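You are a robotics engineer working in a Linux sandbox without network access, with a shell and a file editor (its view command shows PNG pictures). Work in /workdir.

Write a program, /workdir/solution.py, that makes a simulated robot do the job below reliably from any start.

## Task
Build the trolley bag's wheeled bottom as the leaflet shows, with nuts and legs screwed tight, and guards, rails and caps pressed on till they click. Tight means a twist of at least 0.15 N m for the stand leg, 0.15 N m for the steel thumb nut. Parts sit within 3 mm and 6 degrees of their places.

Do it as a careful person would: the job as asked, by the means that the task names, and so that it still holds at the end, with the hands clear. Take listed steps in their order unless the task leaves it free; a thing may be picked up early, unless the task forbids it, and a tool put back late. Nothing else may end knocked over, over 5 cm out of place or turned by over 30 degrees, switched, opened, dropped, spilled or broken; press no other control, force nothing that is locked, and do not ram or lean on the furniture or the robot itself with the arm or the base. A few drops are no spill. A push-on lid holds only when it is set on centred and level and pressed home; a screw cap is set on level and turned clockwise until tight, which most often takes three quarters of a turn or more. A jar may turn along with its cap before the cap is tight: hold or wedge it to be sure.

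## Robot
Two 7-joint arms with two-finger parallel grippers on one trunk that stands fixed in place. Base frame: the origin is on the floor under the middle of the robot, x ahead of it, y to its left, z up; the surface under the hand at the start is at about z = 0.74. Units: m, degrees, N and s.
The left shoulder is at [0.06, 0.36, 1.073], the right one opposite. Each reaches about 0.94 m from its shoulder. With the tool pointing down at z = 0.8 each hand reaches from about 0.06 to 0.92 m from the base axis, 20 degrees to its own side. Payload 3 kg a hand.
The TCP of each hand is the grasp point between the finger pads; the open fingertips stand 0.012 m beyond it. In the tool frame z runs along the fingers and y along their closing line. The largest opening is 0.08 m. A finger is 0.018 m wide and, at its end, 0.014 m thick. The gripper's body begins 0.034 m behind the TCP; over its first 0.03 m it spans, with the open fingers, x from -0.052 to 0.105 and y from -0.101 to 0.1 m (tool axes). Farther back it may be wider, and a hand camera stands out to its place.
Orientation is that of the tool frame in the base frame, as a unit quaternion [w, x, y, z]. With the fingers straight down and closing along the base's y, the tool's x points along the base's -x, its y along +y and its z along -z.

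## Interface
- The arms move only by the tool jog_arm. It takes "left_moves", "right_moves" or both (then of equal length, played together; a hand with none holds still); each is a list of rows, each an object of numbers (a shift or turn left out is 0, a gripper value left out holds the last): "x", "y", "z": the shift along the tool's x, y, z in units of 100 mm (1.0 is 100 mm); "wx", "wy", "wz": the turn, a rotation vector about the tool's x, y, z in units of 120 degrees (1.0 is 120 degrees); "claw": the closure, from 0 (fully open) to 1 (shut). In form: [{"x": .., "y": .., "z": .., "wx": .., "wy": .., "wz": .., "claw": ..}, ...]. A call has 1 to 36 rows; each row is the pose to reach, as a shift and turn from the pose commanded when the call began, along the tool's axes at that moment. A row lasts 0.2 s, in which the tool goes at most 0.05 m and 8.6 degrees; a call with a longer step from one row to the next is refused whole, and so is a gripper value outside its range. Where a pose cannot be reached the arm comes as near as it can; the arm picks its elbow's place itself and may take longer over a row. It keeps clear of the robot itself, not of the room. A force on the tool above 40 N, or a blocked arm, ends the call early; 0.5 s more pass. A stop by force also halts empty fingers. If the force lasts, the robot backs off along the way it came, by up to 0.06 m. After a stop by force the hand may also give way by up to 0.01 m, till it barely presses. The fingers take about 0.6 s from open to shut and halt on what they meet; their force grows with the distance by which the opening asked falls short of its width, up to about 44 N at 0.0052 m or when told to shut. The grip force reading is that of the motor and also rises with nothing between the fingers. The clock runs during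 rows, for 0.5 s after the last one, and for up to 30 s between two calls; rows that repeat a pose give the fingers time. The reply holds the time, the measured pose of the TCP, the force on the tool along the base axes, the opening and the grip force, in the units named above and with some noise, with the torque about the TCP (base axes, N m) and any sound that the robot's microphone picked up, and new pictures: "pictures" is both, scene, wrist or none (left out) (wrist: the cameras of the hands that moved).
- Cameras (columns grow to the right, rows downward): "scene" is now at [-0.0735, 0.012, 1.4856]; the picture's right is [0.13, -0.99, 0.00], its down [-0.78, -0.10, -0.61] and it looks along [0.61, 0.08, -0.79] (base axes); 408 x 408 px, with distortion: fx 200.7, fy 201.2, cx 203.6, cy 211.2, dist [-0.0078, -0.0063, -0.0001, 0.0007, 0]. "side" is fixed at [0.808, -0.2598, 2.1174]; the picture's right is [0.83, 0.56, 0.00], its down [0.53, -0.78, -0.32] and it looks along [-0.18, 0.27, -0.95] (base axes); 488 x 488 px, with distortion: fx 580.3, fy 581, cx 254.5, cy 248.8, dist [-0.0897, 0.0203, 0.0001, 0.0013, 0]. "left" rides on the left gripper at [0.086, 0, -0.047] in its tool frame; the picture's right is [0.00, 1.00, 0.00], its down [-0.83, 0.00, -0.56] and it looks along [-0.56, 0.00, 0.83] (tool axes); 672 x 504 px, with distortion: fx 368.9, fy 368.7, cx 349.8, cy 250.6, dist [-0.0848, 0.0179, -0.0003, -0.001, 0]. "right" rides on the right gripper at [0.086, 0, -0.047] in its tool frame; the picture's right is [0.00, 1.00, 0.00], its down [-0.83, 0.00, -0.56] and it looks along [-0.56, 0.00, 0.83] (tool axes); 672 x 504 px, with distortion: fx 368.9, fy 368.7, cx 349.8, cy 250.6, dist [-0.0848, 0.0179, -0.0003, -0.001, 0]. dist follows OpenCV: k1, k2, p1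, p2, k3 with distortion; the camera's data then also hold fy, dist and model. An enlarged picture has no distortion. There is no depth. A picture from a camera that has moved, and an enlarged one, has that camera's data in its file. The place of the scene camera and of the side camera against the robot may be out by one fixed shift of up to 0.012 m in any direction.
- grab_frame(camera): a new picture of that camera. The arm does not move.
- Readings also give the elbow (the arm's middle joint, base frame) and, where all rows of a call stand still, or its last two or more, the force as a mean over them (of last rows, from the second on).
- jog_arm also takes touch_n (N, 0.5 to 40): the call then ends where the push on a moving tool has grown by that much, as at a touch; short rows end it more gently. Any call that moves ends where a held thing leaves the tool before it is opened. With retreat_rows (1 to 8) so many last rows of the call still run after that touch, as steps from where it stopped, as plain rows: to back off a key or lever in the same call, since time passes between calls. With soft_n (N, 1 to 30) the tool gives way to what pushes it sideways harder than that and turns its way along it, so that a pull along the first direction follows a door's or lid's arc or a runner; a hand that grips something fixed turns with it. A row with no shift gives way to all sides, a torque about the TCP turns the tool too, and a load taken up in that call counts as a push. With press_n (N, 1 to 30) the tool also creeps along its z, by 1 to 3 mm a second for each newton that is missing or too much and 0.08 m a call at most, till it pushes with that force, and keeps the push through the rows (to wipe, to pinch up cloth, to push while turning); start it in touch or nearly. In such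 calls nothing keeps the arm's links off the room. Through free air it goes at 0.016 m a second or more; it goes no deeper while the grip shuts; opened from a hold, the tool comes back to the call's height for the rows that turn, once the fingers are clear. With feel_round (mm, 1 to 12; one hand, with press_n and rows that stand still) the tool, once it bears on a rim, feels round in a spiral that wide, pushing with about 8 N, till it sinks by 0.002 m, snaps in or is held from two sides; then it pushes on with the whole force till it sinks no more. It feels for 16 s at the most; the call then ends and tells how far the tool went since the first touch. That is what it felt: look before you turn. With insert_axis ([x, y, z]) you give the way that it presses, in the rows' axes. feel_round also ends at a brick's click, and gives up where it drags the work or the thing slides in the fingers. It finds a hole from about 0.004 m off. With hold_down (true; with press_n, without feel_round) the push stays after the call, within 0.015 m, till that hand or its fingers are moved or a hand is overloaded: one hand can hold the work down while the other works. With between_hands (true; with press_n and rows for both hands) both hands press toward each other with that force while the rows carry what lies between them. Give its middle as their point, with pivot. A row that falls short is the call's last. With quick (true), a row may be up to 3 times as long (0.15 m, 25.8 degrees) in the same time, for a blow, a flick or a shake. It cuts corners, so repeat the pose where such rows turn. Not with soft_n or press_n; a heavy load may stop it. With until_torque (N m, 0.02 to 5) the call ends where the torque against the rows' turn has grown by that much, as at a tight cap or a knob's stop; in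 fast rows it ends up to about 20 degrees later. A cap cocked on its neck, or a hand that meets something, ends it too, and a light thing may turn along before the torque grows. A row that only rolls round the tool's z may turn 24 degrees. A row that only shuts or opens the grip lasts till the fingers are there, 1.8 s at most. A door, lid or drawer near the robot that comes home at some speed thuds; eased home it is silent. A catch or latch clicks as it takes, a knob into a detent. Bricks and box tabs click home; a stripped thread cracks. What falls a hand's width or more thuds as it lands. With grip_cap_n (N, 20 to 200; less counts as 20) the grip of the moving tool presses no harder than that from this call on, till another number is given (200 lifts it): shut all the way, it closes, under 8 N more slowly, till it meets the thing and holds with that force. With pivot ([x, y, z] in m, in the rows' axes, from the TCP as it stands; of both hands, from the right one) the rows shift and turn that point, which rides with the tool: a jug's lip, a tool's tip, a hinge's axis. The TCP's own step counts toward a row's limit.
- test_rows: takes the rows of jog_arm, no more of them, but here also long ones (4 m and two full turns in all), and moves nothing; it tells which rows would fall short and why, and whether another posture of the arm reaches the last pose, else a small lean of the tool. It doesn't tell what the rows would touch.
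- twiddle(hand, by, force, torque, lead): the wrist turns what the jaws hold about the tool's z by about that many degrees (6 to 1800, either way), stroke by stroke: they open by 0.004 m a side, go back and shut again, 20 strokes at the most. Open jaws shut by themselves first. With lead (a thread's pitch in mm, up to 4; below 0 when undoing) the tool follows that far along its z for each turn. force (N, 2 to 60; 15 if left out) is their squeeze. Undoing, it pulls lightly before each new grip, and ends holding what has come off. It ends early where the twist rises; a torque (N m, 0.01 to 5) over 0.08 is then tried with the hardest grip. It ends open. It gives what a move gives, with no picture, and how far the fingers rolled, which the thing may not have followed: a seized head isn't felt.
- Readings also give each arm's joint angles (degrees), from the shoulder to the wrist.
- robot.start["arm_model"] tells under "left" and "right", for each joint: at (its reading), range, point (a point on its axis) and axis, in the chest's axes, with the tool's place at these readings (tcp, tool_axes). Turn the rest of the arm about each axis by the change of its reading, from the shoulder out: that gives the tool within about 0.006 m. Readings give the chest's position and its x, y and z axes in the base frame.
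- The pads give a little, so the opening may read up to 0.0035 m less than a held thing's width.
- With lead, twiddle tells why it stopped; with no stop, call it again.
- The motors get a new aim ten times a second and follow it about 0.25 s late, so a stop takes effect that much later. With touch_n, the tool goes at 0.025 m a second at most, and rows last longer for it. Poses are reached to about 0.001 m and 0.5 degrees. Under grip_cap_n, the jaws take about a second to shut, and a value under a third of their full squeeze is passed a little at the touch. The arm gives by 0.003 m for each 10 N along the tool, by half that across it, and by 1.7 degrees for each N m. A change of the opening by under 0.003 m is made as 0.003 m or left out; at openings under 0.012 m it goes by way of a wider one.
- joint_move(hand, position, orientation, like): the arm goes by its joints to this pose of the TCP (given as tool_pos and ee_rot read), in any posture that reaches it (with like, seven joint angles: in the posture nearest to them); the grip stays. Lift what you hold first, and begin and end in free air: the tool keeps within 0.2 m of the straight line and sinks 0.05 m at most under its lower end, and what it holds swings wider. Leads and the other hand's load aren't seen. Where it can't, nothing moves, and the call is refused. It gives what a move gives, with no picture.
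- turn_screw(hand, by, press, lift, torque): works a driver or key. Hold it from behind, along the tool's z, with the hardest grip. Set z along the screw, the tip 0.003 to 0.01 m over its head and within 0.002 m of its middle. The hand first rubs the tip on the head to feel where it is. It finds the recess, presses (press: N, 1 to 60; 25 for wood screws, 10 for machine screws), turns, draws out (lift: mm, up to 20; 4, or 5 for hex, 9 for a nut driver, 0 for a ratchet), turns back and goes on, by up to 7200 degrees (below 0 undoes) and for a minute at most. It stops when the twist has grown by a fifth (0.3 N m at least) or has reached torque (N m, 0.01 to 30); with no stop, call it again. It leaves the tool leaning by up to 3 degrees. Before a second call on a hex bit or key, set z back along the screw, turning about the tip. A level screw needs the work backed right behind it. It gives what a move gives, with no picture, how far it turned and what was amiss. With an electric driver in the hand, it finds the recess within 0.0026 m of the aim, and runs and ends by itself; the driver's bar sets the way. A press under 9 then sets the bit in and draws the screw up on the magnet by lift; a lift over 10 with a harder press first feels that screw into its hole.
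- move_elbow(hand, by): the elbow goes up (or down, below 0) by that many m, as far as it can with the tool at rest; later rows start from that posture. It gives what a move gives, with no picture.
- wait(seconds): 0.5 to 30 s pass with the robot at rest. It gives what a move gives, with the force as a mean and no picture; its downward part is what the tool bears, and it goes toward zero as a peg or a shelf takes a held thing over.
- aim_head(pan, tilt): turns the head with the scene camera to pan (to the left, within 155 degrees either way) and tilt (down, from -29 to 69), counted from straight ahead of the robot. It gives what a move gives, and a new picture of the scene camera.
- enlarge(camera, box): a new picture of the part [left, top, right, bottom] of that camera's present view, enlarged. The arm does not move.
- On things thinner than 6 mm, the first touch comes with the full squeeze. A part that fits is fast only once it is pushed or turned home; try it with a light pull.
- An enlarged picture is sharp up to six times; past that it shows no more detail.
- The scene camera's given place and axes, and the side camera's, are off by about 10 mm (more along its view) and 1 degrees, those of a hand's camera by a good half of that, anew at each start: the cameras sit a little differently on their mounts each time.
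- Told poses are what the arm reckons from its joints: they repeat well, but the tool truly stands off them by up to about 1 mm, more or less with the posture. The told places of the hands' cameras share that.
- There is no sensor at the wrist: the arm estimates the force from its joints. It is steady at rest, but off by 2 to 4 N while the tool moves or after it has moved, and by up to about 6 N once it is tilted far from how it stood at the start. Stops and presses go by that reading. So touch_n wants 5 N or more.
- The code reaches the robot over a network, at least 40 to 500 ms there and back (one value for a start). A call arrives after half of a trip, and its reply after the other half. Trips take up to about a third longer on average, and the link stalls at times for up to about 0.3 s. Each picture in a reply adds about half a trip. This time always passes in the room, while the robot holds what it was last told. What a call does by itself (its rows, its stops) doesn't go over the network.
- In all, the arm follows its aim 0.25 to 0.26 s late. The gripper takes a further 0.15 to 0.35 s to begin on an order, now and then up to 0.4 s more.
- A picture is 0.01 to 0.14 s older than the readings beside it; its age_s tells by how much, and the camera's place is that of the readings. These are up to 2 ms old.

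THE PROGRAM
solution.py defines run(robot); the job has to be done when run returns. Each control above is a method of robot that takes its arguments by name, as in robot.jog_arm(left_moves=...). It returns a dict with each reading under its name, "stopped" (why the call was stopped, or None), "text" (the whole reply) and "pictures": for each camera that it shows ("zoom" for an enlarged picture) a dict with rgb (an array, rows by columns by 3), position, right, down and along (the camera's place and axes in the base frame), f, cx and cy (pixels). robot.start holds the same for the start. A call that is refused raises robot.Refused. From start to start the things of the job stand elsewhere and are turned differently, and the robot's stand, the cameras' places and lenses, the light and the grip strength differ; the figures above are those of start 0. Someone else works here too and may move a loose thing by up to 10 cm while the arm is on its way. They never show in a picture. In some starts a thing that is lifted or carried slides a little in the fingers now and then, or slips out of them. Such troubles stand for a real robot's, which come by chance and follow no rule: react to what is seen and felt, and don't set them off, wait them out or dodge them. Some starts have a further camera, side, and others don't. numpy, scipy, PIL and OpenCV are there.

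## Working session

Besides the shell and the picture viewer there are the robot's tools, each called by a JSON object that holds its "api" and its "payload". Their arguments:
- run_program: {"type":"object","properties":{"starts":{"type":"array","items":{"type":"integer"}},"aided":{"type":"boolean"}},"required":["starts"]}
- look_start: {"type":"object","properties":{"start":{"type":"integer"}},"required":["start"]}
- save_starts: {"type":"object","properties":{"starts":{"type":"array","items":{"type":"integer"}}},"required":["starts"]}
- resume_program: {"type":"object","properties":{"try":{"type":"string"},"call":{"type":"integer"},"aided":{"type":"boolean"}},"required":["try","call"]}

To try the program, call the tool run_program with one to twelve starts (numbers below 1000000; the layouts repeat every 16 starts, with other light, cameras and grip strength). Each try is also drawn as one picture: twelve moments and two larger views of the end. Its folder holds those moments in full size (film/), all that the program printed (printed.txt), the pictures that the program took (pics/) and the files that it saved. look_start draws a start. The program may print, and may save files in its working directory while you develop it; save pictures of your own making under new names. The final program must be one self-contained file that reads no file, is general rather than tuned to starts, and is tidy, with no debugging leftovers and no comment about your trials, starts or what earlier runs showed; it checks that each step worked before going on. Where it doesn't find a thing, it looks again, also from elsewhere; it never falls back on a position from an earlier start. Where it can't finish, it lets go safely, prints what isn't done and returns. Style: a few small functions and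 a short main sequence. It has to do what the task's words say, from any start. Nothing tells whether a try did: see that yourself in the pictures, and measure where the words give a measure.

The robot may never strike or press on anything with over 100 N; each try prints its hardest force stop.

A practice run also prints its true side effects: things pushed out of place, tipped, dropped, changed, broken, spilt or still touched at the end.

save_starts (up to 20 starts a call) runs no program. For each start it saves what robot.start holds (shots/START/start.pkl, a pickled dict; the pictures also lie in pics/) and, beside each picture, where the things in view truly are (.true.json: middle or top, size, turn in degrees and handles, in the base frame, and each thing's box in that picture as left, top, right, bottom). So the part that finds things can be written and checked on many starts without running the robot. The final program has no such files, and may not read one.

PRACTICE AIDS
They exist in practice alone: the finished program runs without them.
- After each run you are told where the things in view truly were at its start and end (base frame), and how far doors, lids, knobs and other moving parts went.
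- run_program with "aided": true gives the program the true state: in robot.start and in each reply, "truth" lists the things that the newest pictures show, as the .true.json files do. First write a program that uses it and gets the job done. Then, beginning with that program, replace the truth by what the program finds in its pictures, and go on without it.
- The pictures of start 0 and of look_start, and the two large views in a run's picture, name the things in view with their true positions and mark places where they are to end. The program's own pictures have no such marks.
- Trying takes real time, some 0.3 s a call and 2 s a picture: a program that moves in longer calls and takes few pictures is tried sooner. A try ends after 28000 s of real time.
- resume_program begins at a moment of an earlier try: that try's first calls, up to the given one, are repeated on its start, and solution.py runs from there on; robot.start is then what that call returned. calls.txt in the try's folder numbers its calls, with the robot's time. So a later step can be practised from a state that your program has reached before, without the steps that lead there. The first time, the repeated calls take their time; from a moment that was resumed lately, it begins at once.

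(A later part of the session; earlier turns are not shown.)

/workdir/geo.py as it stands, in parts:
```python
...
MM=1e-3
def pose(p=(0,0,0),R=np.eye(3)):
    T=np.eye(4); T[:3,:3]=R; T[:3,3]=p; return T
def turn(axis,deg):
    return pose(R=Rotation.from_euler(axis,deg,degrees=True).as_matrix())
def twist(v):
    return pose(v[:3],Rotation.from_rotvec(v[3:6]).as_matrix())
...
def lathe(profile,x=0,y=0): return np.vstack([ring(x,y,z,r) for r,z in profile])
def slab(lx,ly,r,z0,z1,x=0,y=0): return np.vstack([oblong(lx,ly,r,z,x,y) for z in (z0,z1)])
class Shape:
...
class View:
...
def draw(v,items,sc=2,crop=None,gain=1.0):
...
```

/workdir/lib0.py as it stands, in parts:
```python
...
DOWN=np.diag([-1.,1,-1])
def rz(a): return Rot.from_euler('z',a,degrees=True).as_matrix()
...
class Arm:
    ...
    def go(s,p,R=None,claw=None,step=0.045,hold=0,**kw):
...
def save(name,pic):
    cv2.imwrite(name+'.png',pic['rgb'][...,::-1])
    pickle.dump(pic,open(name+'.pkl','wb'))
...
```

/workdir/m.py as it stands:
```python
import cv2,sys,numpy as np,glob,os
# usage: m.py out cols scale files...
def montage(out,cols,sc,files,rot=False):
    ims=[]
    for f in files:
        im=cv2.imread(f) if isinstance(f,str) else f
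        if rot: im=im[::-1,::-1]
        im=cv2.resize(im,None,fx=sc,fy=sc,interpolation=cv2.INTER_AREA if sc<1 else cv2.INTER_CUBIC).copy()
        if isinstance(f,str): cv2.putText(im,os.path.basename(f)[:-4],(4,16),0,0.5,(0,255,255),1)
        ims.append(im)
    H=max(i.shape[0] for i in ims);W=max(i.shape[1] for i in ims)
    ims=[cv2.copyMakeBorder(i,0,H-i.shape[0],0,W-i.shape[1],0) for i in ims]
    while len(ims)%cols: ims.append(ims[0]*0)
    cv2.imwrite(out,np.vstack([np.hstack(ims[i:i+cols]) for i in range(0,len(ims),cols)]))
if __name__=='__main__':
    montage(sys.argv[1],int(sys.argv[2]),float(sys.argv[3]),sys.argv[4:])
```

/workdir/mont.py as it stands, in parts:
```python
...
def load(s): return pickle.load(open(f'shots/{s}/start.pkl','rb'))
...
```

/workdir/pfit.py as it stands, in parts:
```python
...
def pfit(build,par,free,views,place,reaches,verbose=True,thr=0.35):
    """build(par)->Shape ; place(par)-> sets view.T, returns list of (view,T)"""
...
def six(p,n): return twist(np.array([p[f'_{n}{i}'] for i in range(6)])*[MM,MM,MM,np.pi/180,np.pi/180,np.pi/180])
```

View /workdir/v/allL.png

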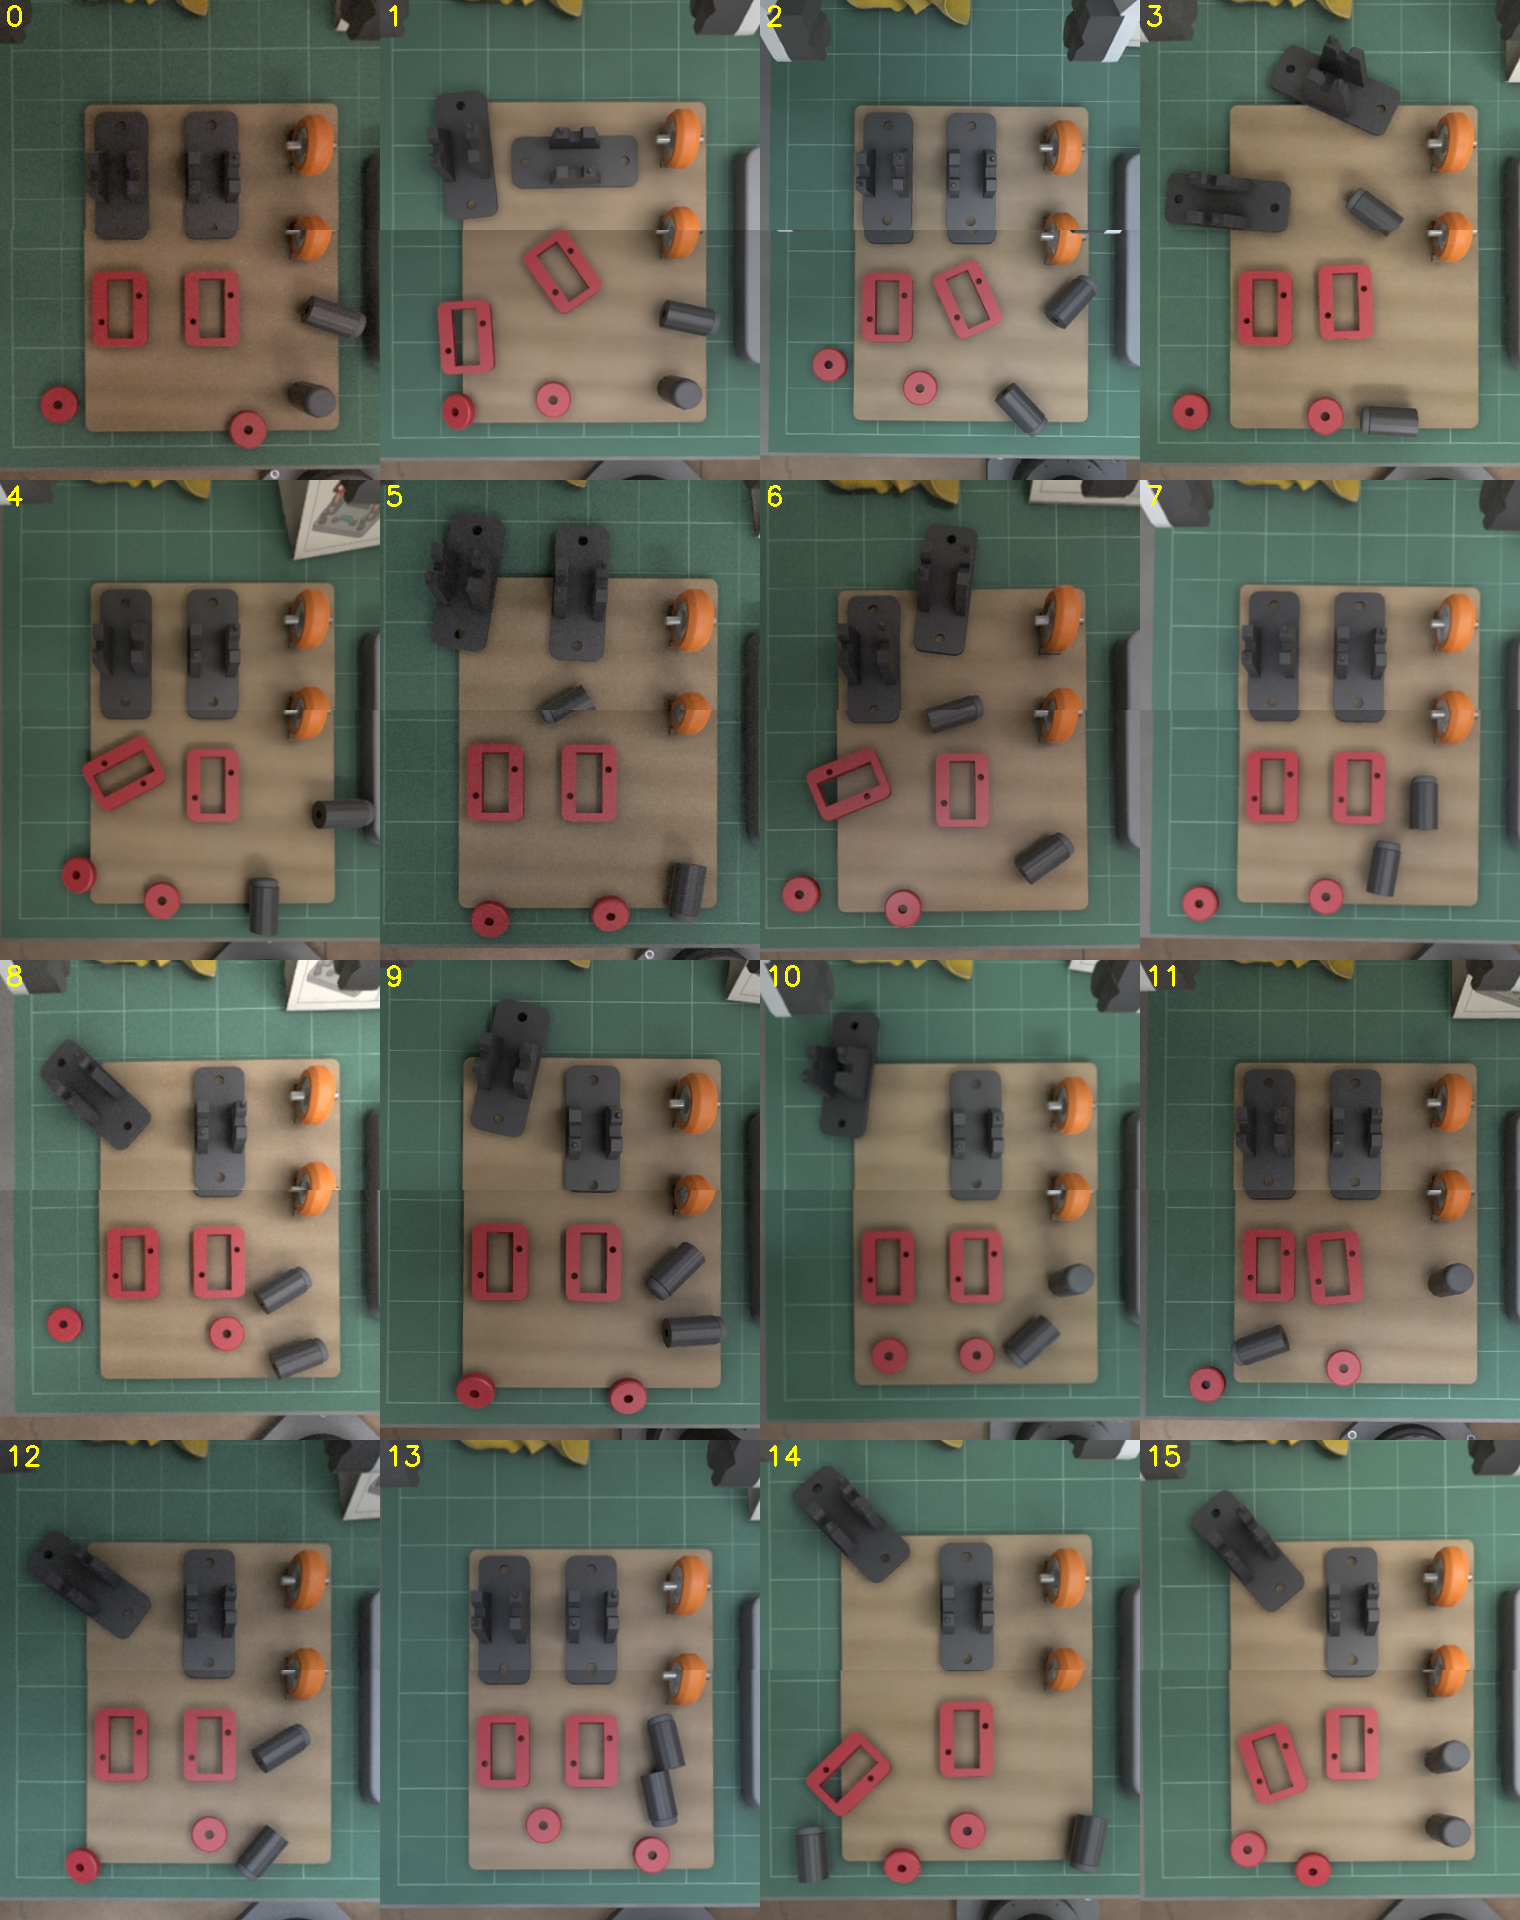

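View /workdir/v/allR.png

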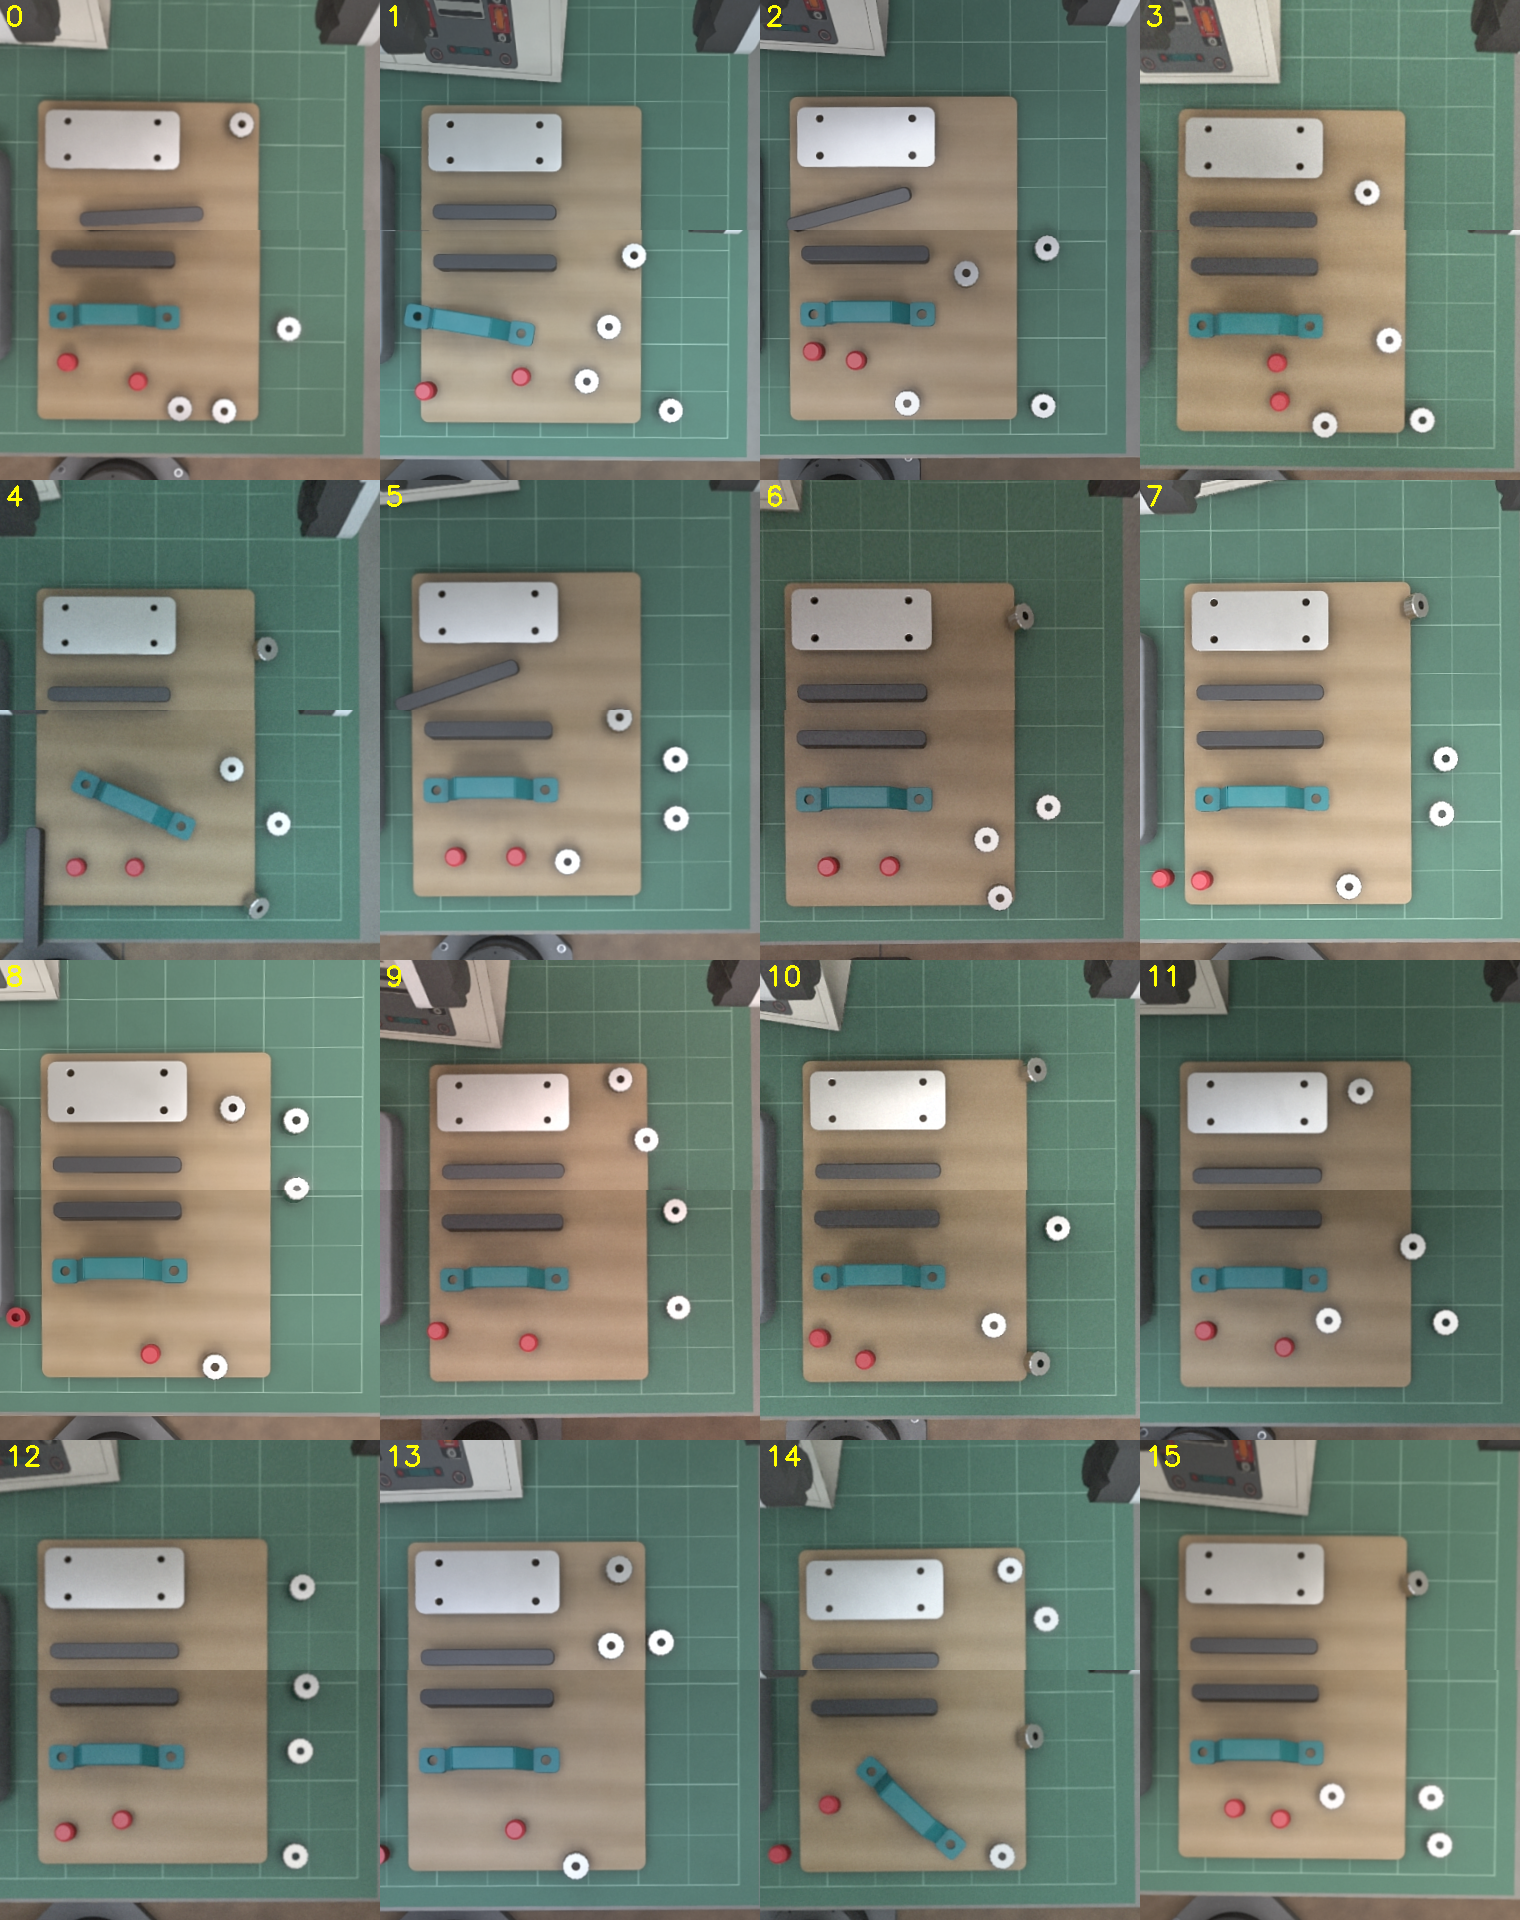

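```bash
cd /workdir; cat > cal3.py <<'E'
from pfit import *
from m import montage
import sys,glob,os
D='runs/003_start0/'
cal=pickle.load(open('cal2b.pkl','rb'))
def V(n):
    v=View(pickle.load(open(D+n+'.pkl','rb'))); v.T=v.told@twist(cal[n[0]][4:]); v.k=max(1,v.f[0]/700); v.name=n; return v
def box(x0,x1,y0,y1,z0,z1): return np.array([[x,y,z] for x in(x0,x1) for y in(y0,y1) for z in(z0,z1)])
def cradle(p):
    so=[slab(p['lx'],p['ly'],p['r'],0,p['t'])]
    for s in(-1,1):
        so.append(box(-p['wx'],p['wx'],s*p['y0'],s*p['y1'],p['t'],p['z1']))
        for u in(-1,1):
            so.append(np.array([[u*x,s*y,z] for y in(p['y0'],p['y1']) for x,z in((p['sx'],p['z1']),(p['wx'],p['z1']),(p['wx'],p['z2']),(p['sx2'],p['z2']),(p['sx'],p['z3']))]))
        so.append(lathe([(p['pr'],p['z2']),(p['pr'],p['h']-2),(p['pr']-1.2,p['h'])],-s*p['px'],s*p['py']))
    return Shape(so,[(s*p['hx'],0,p['t'],p['hr'],1) for s in(-1,1)])
def guard(p):
    return Shape([slab(p['lx'],p['ly'],p['r'],0,p['t'])],[(-s*p['px'],s*p['py'],p['t'],p['hr'],1) for s in(-1,1)])
def plate(p):
    return Shape([slab(p['lx'],p['ly'],p['r'],0,p['t'])],[(u*p['px'],s*p['py'],p['t'],p['hr'],1) for s in(-1,1) for u in(-1,1)])
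def rail(p): return Shape([slab(p['lx'],p['ly'],p['r'],0,p['t'])])
def handle(p):
    so=[box(-p['bx'],p['bx'],-p['bw'],p['bw'],p['b0'],p['h'])]
    for s in(-1,1):
        so.append(slab(p['fl'],p['ly'],p['r'],0,p['t'],s*p['fx']))
        so.append(np.array([[s*x,y,z] for y in(-p['bw'],p['bw']) for x,z in((p['bx'],p['h']),(p['bx']-3,p['b0']),(p['ax'],p['t']),(p['ax']-7,0.5))]))
    return Shape(so,[(s*p['hx'],0,p['t'],p['hr'],1) for s in(-1,1)])
def disc(p): return Shape([lathe([(p['r']-p['c0'],0),(p['r'],p['c0']+.01),(p['r'],p['h']-p['cz']),(p['r']-p['c'],p['h'])])],[(0,0,p['h'],p['hr'],1)] if 'hr' in p else [])
def leg(p): return Shape([lathe([(p['r'],0),(p['r'],p['h1'])]),lathe([(p['r2'],p['h1']),(p['r2'],p['h']-p['c']),(p['r2']-.3*p['c'],p['h']-.3*p['c']),(p['r2']-p['c'],p['h'])])],[(0,0,0,p['hr'],-1)])
def wheel(p):
    return Shape([lathe([(r,s*z) for s in(-1,1) for r,z in((p['r'],p['w0']),(p['r1'],p['w1']),(p['r2'],p['w']))]),lathe([(p['ra'],-p['la']),(p['ra'],p['la'])])],[(0,0,s*p['w'],p['hr'],s) for s in(-1,1)])
J={
'cradle':(cradle,dict(lx=128,ly=52,r=10,t=4,wx=24,y0=12,y1=24,z1=29,z2=41,z3=37,sx=4.5,sx2=8,pr=2.7,h=49,px=14,py=20,hx=50,hr=4.8),(665,420,748,0,0,0),'Lp0_z0 Lp2_z0 Lp3_z0 Lp0 Lp2 Lp3 Lp4'),
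'guard':(guard,dict(lx=72,ly=52,r=8,t=9,px=13,py=18,hr=3.2),(532,420,748,0,0,0),'Lp0_z2 Lp2_z2 Lp0 Lp1 Lp2 Lp3 Lp4'),
'plate':(plate,dict(lx=134,ly=58,r=8,t=4,px=45,py=18,hr=3.7),(695,-135,756,0,0,90),'Rp0_z0 Rp2_z4 Rp3_z2 Rp0 Rp3 Rp2'),
'rail':(rail,dict(lx=122,ly=14,r=6,t=14),(576,-135,748,0,0,90),'Rp0_z1 Rp2_z3 Rp3_z1 Rp0 Rp3 Rp2'),
'handle':(handle,dict(bx=28,bw=10,b0=21,h=28,fl=26,ly=24,r=5,t=4,fx=54,ax=42,hx=54,hr=4.7),(519,-135,748,0,0,90),'Rp0_z2 Rp2_z2 Rp3_z0 Rp0 Rp3 Rp2 Rp1'),
'collar':(disc,dict(r=18,h=9,c0=0.5,c=1.2,cz=1.2,hr=4.6),(415,386,748,0,0,0),'Lp1_z0 Lp1 Lp0 Lp3 Lp4'),
'nut':(disc,dict(r=12.7,h=12,c0=0.5,c=1,cz=1,hr=4.2),(426,-203,748,0,0,0),'Rp1_z1 Rp2_z1 Rp1 Rp2 Rp3'),
'cap':(disc,dict(r=9,h=15,c0=0.2,c=2,cz=3),(470,-88,748,0,0,0),'Rp1_z0 Rp2_z0 Rp2_z2 Rp0_z2 Rp1 Rp2 Rp3 Rp0'),
'leg':(leg,dict(r=13.8,h1=44,r2=13,h=52,c=3,hr=4.2),(521+26*.3256,306+26*.9455,762.5,92,0,-19),'Lp1_z1 Lp3_z2 Lp4_z2 Lp1 Lp3 Lp2 Lp0'),
'wheel':(wheel,dict(r=27,w0=4,r1=25.5,w1=8,r2=22,w=11,ra=3.7,la=22,hr=17.5),(600,332,776,90,0,0),'Lp0_z1 Lp2_z1 Lp3_z1 Lp4_z1 Lp0 Lp2 Lp3'),
}
if __name__=='__main__':
  ims=[]
  for name in sys.argv[1:]:
    build,par,x,ns=J[name]; vs=[V(n) for n in ns.split()]
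    T0=pose(np.array(x[:3])*MM)@turn('xyz',x[3:])
    for i in range(6): par[f'_o{i}']=0
    for v in vs: par['_u'+v.name]=par['_v'+v.name]=0
    def place(p):
        for v in vs: v.off=np.array([p['_u'+v.name],p['_v'+v.name]])*v.f[0]/250*0.2
        return [(v,T0@six(p,'o')) for v in vs]
    pf=[f'_o{i}' for i in range(3)]
    print(name)
    par,sh=pfit(build,par,pf,vs,place,[10,8,6,5,4],verbose=False)
    pf+=[f'_o{i}' for i in ((3,4) if name in('leg','wheel') else (5,))]+[k for k in par if k[:2] in('_u','_v')]
    par,sh=pfit(build,par,pf,vs,place,[4,3,3],verbose=False)
    par,sh=pfit(build,par,pf+[k for k in par if k[0]!='_'],vs,place,[4,3,3,2,2,2],verbose=False)
    print(' '.join(f'{k}={v:.1f}' for k,v in par.items() if k[:2] not in('_u','_v')))
    ims+=[cv2.resize(draw(v,[(sh,T)],1,None,1.5),None,fx=.75,fy=.75,interpolation=cv2.INTER_AREA) for v,T in place(par)[:2]]
  montage('v/a.png',4,1,ims)
E
time python3 cal3.py cradle guard plate rail handle collar nut cap leg wheel
```

```text
cradle
lx=127.7 ly=51.8 r=9.9 t=4.0 wx=23.8 y0=12.5 y1=22.4 z1=29.1 z2=40.3 z3=36.4 sx=4.6 sx2=7.2 pr=2.6 h=48.4 px=14.2 py=20.3 hx=50.1 hr=4.8 _o0=-0.2 _o1=0.1 _o2=1.1 _o3=0.0 _o4=0.0 _o5=0.3
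guard
lx=71.8 ly=51.8 r=8.1 t=8.3 px=12.5 py=18.0 hr=3.1 _o0=-0.4 _o1=-0.3 _o2=1.4 _o3=0.0 _o4=0.0 _o5=0.3
plate
lx=134.5 ly=58.3 r=8.2 t=3.7 px=45.1 py=18.1 hr=3.7 _o0=3.6 _o1=0.1 _o2=-2.3 _o3=0.0 _o4=0.0 _o5=-0.1
rail
lx=123.1 ly=14.1 r=5.8 t=12.5 _o0=2.1 _o1=1.2 _o2=-0.1 _o3=0.0 _o4=0.0 _o5=-0.0
handle
bx=28.1 bw=9.6 b0=19.6 h=27.2 fl=25.6 ly=23.6 r=4.8 t=4.3 fx=54.0 ax=42.4 hx=54.1 hr=4.7 _o0=3.7 _o1=0.9 _o2=-1.1 _o3=0.0 _o4=0.0 _o5=-0.1
collar
r=18.0 h=8.8 c0=0.1 c=1.5 cz=1.6 hr=4.6 _o0=0.2 _o1=-0.7 _o2=1.2 _o3=0.0 _o4=0.0 _o5=-1.8
nut
r=11.7 h=11.7 c0=-1.0 c=-0.1 cz=1.4 hr=4.2 _o0=-1.1 _o1=3.0 _o2=0.5 _o3=0.0 _o4=0.0 _o5=-2.6
cap
r=9.4 h=12.4 c0=-0.0 c=2.3 cz=2.6 _o0=1.1 _o1=2.4 _o2=0.8 _o3=0.0 _o4=0.0 _o5=4.6
leg
r=13.8 h1=44.2 r2=12.5 h=52.3 c=2.8 hr=4.3 _o0=-0.3 _o1=-0.7 _o2=-0.2 _o3=-0.2 _o4=0.6 _o5=0.0
wheel
r=27.1 w0=4.7 r1=25.9 w1=6.8 r2=23.2 w=10.4 ra=3.3 la=22.0 hr=18.0 _o0=-0.0 _o1=-0.9 _o2=0.2 _o3=0.1 _o4=0.1 _o5=0.0
real	0m10.092s
user	0m11.510s
sys	0m0.149s
```

View /workdir/v/a.png

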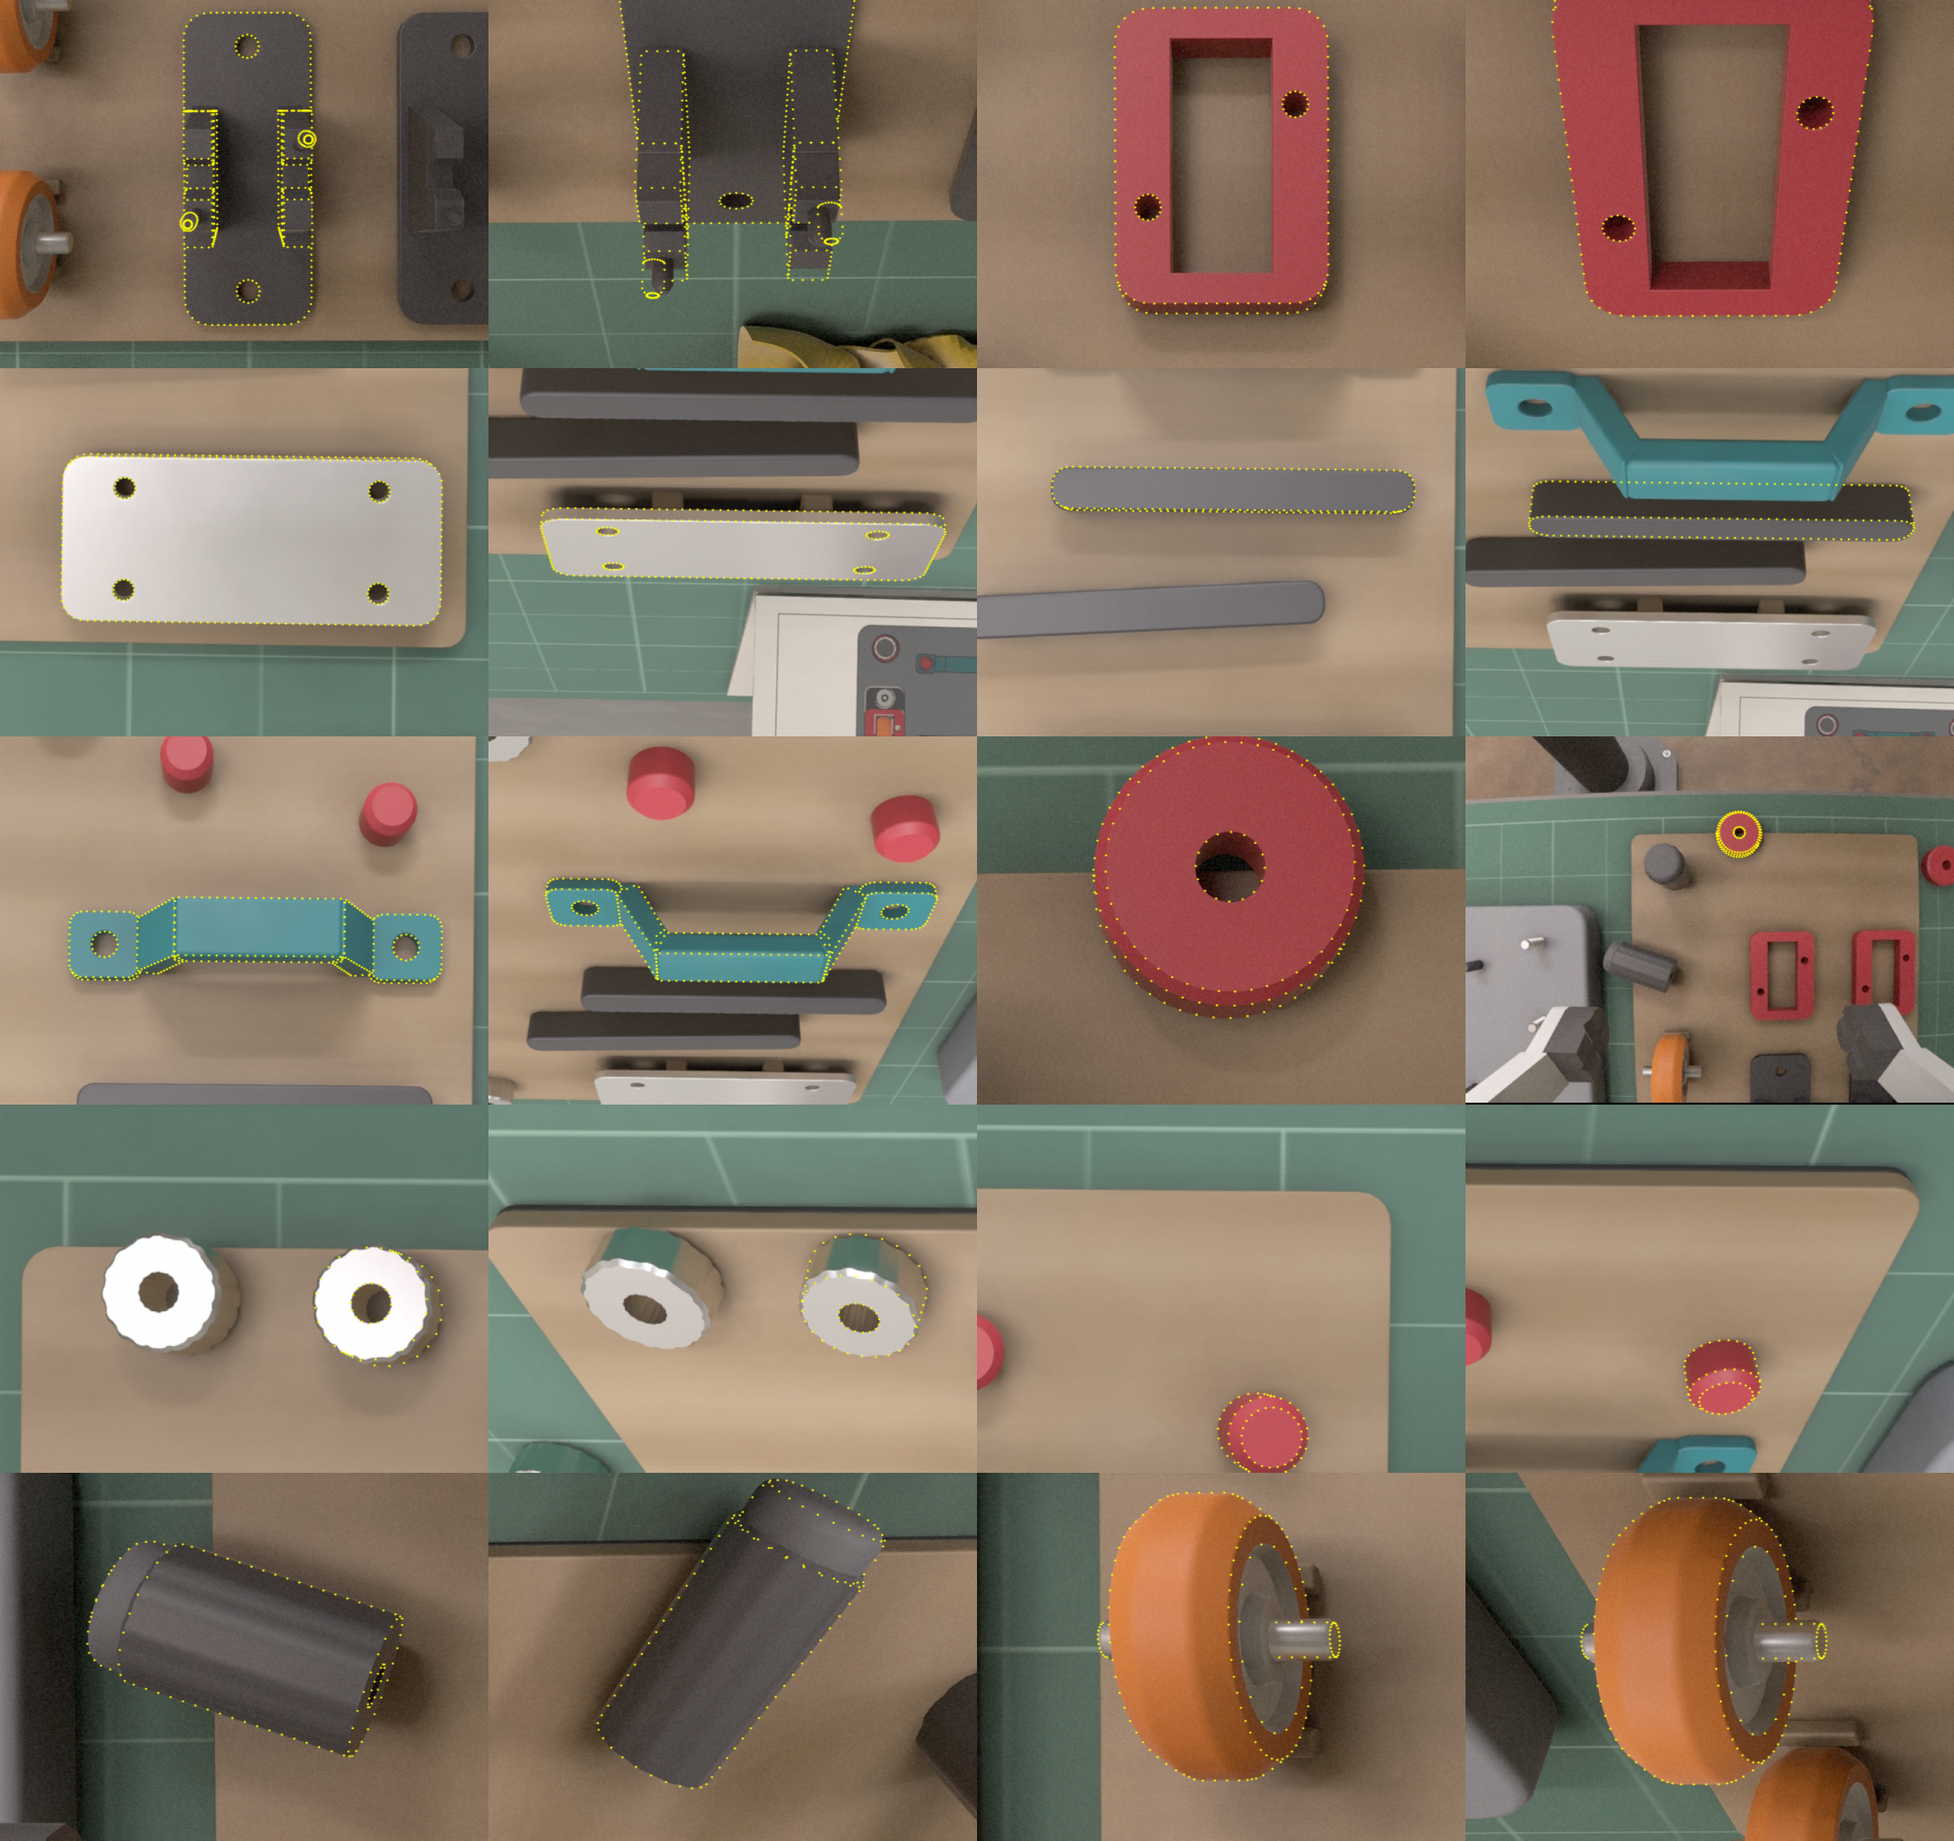

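```bash
cd /workdir; python3 - <<'E'
s=open('cal3.py').read()
s=s.replace("so.append(box(-p['wx'],p['wx'],s*p['y0'],s*p['y1'],p['t'],p['z1']))","so.append(np.array([[u*x,s*y,z] for u in(-1,1) for y in(p['y0'],p['y1']) for x,z in((p['wx'],p['t']),(p['wx1'],p['z1']))]))")
s=s.replace("(p['wx'],p['z1']),(p['wx'],p['z2'])","(p['wx1'],p['z1']),(p['wx2'],p['z2'])").replace("wx=24,y0=12,y1=24","wx=24,wx1=19,wx2=18,y0=12.5,y1=22.5").replace("px=14,py=20,hx","px=12.5,py=18,hx")
s=s.replace("Shape([slab(p['lx'],p['ly'],p['r'],0,p['t'])],[(-s*p['px']","Shape([slab(p['lx'],p['ly'],p['r'],0,p['t'])[slab(p['lx'],p['ly'],p['r'],0,p['t'])[:,1]*s>0].tolist()+box(-p['lx']/2,p['lx']/2,s*p['wy'],s*p['wy'],0,p['t']).tolist() for s in(-1,1)]+[box(s*p['wx'],s*p['lx']/2,-p['wy'],p['wy'],0,p['t']) for s in(-1,1)],[(-s*p['px']").replace("px=13,py=18,","px=13,py=18,wx=28,wy=12.5,")
open('cal3.py','w').write(s)
E
python3 cal3.py cradle guard
```

```text
cradle
lx=127.6 ly=51.8 r=9.9 t=4.1 wx=25.9 wx1=19.8 wx2=17.5 y0=12.5 y1=22.4 z1=29.1 z2=40.4 z3=36.4 sx=4.6 sx2=7.1 pr=2.7 h=48.4 px=12.4 py=18.0 hx=50.0 hr=4.7 _o0=-0.2 _o1=-0.1 _o2=1.3 _o3=0.0 _o4=0.0 _o5=0.3
guard
lx=71.7 ly=51.8 r=8.1 t=8.4 px=12.4 py=18.0 wx=28.3 wy=12.4 hr=3.0 _o0=-0.6 _o1=-0.2 _o2=1.5 _o3=0.0 _o4=0.0 _o5=0.2
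```

```bash
cd /workdir; cat lib0.py > solution.py; cat >> solution.py <<'E'
def run(robot):
    st={'last':robot.start}
    L=Arm(robot,'left',st); R=Arm(robot,'right',st)
    def rep(A,tag,r=None):
        r=r or st['last']; st['last']=r; s=A.side
        extra=[l for l in r['text'].split('\n') if not l.startswith(('left','right','chest','head','time'))]
        print(tag,r['time_s'],r[s+'_tool_pos'],'yaw',round(float(np.degrees(np.arctan2(-A.pose()[1][1,0],-A.pose()[1][0,0]))),1),r[s+'_contact_force'],r[s+'_wrist_torque'][2],r[s+'_grip_width'],r[s+'_grip_force'],extra)
    def shot(A,n):
        p=robot.grab_frame(camera=A.side)['pictures'][A.side]; p['tool']=A.pose(); p['w']=st['last'][A.side+'_grip_width']; save(n,p)
    def to(A,p,Q=DOWN,**k): A.go(p,Q,**k); return A.go(p,Q)
    R.go([0.45,-0.3,1.0],DOWN)
    B=np.array([0.5779,0.1198,0.7665])
    to(L,[0.55,0.12,0.9]); shot(L,'f80')
    to(L,[0.55,0.12,0.9],claw=0.5,hold=4); shot(L,'f40')
    to(L,[0.55,0.12,0.9],claw=1.0,hold=4); shot(L,'f0'); rep(L,'shut')
    to(L,[0.58,0.12,0.79]); L.go([0.58,0.12,0.77],touch_n=6); rep(L,'touch base')
    to(L,[0.58,0.12,0.81]); to(L,[0.71,0.12,0.81]); to(L,[0.71,0.12,0.762]); L.go([0.67,0.12,0.762],touch_n=25); rep(L,'push base')
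    to(L,[0.72,0.12,0.762]);to(L,[0.72,0.12,0.88]); shot(L,'pushed')
    to(L,[0.665,0.42,0.88],claw=0.1); shot(L,'c0')
    to(L,[0.665,0.42,0.776]); shot(L,'c1'); L.go([0.665,0.42,0.776],claw=1,hold=5); rep(L,'grip cradle')
    to(L,[0.665,0.42,0.86]); shot(L,'c2')
    C=B+[0.037,0.108,0]
    to(L,[*C[:2],0.86]); to(L,C+[0,0,0.028+0.022]); shot(L,'c3')
    L.go(C+[0,0,0.022],touch_n=8); rep(L,'set cradle'); shot(L,'c4')
    L.go(L.pose()[0],claw=0.2,hold=3); to(L,[*C[:2],0.88]); shot(L,'c5')
    L.go([0.45,0.45,1.0],DOWN)
    N=np.array([0.425,-0.2005,0.748])
    to(R,N+[0,0,0.1],rz(90)@DOWN,claw=0.5); to(R,N+[0,0,0.0145],rz(90)@DOWN); shot(R,'n0'); R.go(R.pose()[0],claw=1,hold=5); rep(R,'grip nut')
    to(R,N+[0,0,0.12],rz(90)@DOWN); shot(R,'n1')
    S=np.array([0.5763,0.1224,0.7662])+[-0.013,0.108,0]
    to(R,[*S[:2],0.87]); to(R,S+[0,0,0.0145+0.02]); shot(R,'n2')
    R.go(S+[0,0,0.016],touch_n=8); rep(R,'set nut'); shot(R,'n3')
    for i in range(3):
        rep(R,'tw',robot.twiddle(hand='right',by=360,force=15,torque=0.3,lead=1.25)); shot(R,f'n4{i}')
E
```

```text
(no output)
```

{"api": "run_program", "payload": {"starts": [0]}}

```text
start 0: the program ran to its end; ended at 89 s after 69 calls; force stops 0; side effects: none; picture: runs/006_start0/film.png
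truly, at the start (base frame, m): wheel cradle middle [0.665, 0.508, 0.772], turned -90.0 degrees; trolley wheel middle [0.69, 0.332, 0.776], turned 11.0 degrees; red leg collar middle [0.439, 0.572, 0.744], turned -5.0 degrees; wheel cradle middle [0.665, 0.42, 0.772], turned -90.0 degrees; trolley wheel middle [0.6, 0.332, 0.776], turned 11.0 degrees; red leg collar middle [0.415, 0.386, 0.752], turned -107.0 degrees; kick plate middle [0.695, -0.135, 0.758], turned -90.0 degrees; teal grab handle middle [0.519, -0.135, 0.762], turned -90.0 degrees; steel thumb nut middle [0.712, -0.265, 0.754], turned -11.0 degrees; steel thumb nut middle [0.426, -0.203, 0.754], turned -157.0 degrees; steel thumb nut middle [0.508, -0.315, 0.746], turned -44.0 degrees; steel thumb nut middle [0.424, -0.248, 0.754], turned -40.0 degrees; red wheel guard middle [0.532, 0.508, 0.752], turned -90.0 degrees; red wheel guard middle [0.532, 0.42, 0.752], turned -90.0 degrees; stand leg middle [0.521, 0.306, 0.762], turned -109.0 degrees; stand leg middle [0.447, 0.332, 0.774], turned 90.0 degrees
truly, at the end (base frame, m): wheel cradle middle [0.665, 0.508, 0.772], turned -90.0 degrees; trolley wheel middle [0.69, 0.332, 0.776], turned 10.0 degrees; red leg collar middle [0.439, 0.572, 0.744], turned -5.0 degrees; wheel cradle middle [0.63, 0.234, 0.792], turned -65.0 degrees; trolley wheel middle [0.6, 0.332, 0.776], turned 10.0 degrees; red leg collar middle [0.415, 0.386, 0.752], turned -107.0 degrees; kick plate middle [0.695, -0.135, 0.758], turned -90.0 degrees; teal grab handle middle [0.519, -0.135, 0.762], turned -90.0 degrees; steel thumb nut middle [0.712, -0.265, 0.754], turned -11.0 degrees; steel thumb nut middle [0.575, 0.211, 0.779], turned 87.0 degrees; steel thumb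 nut middle [0.508, -0.315, 0.746], turned -44.0 degrees; steel thumb nut middle [0.424, -0.248, 0.754], turned -40.0 degrees; red wheel guard middle [0.532, 0.508, 0.752], turned -90.0 degrees; red wheel guard middle [0.532, 0.42, 0.752], turned -90.0 degrees; stand leg middle [0.518, 0.307, 0.761], turned 171.0 degrees; stand leg middle [0.447, 0.332, 0.774], turned 90.0 degrees
shut 11.9 [0.5506, 0.1202, 0.8997] yaw 0.1 [0.6, 0.7, 0.1] -0.01 0.0 34.0 []
STOP stopped in row 1 (left hand): the force on the tool changed by as much as was asked; the commanded pose now lies on the row's line, as far along as the tool got
touch base 15.2 [0.5798, 0.1205, 0.7802] yaw 0.1 [-0.5, -0.1, 0.6] 0.03 0.0 33.4 ["stopped in row 1 (left hand): the force on the tool changed by as much as was asked; the commanded pose now lies on the row's line, as far along as the tool got"]
push base 22.7 [0.6702, 0.1198, 0.7621] yaw -0.0 [2.2, 0.4, 0.1] -0.01 0.0 33.9 []
grip cradle 33.7 [0.6664, 0.4198, 0.776] yaw -0.5 [0.1, 1.0, 0.7] 0.0 0.0445 43.8 []
STOP stopped in row 1 (left hand): the force on the tool changed by as much as was asked; the commanded pose now lies on the row's line, as far along as the tool got
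set cradle 40.7 [0.6151, 0.2283, 0.8102] yaw -0.2 [0.8, 0.8, 0.0] 0.06 0.0445 44.1 ["stopped in row 1 (left hand): the force on the tool changed by as much as was asked; the commanded pose now lies on the row's line, as far along as the tool got"]
grip nut 54.6 [0.4252, -0.2, 0.7623] yaw 90.2 [-0.5, -0.5, 0.9] -0.09 0.0238 44.3 []
STOP stopped in row 1 (right hand): the force on the tool changed by as much as was asked; the commanded pose now lies on the row's line, as far along as the tool got
set nut 63.7 [0.5635, 0.2309, 0.7911] yaw -0.1 [-0.1, 0.2, 0.3] 0.02 0.0238 44.3 ["stopped in row 1 (right hand): the force on the tool changed by as much as was asked; the commanded pose now lies on the row's line, as far along as the tool got"]
tw 84.5 [0.5628, 0.2307, 0.7883] yaw 120.3 [-0.9, -0.2, 1.1] -0.04 0.0 10.1 ['fingers rolled: 60.0', 'strokes: 1', 'stopped: the grip shut on nothing']
tw 86.7 [0.5628, 0.2307, 0.7883] yaw 120.3 [-0.9, -0.3, 1.2] -0.04 0.0 10.7 ['fingers rolled: 0.0', 'strokes: 0', 'stopped: the jaws are shut, and hold nothing']
tw 88.8 [0.5628, 0.2307, 0.7883] yaw 120.3 [-0.8, -0.1, 1.1] -0.04 0.0 10.4 ['fingers rolled: 0.0', 'strokes: 0', 'stopped: the jaws are shut, and hold nothing']
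```

```bash
cd /workdir/runs/006_start0; python3 ../../m.py ../../v/a.png 3 0.8 f80.png f40.png f0.png pushed.png c1.png c3.png n0.png n2.png n40.png
```

```text
(no output)
```

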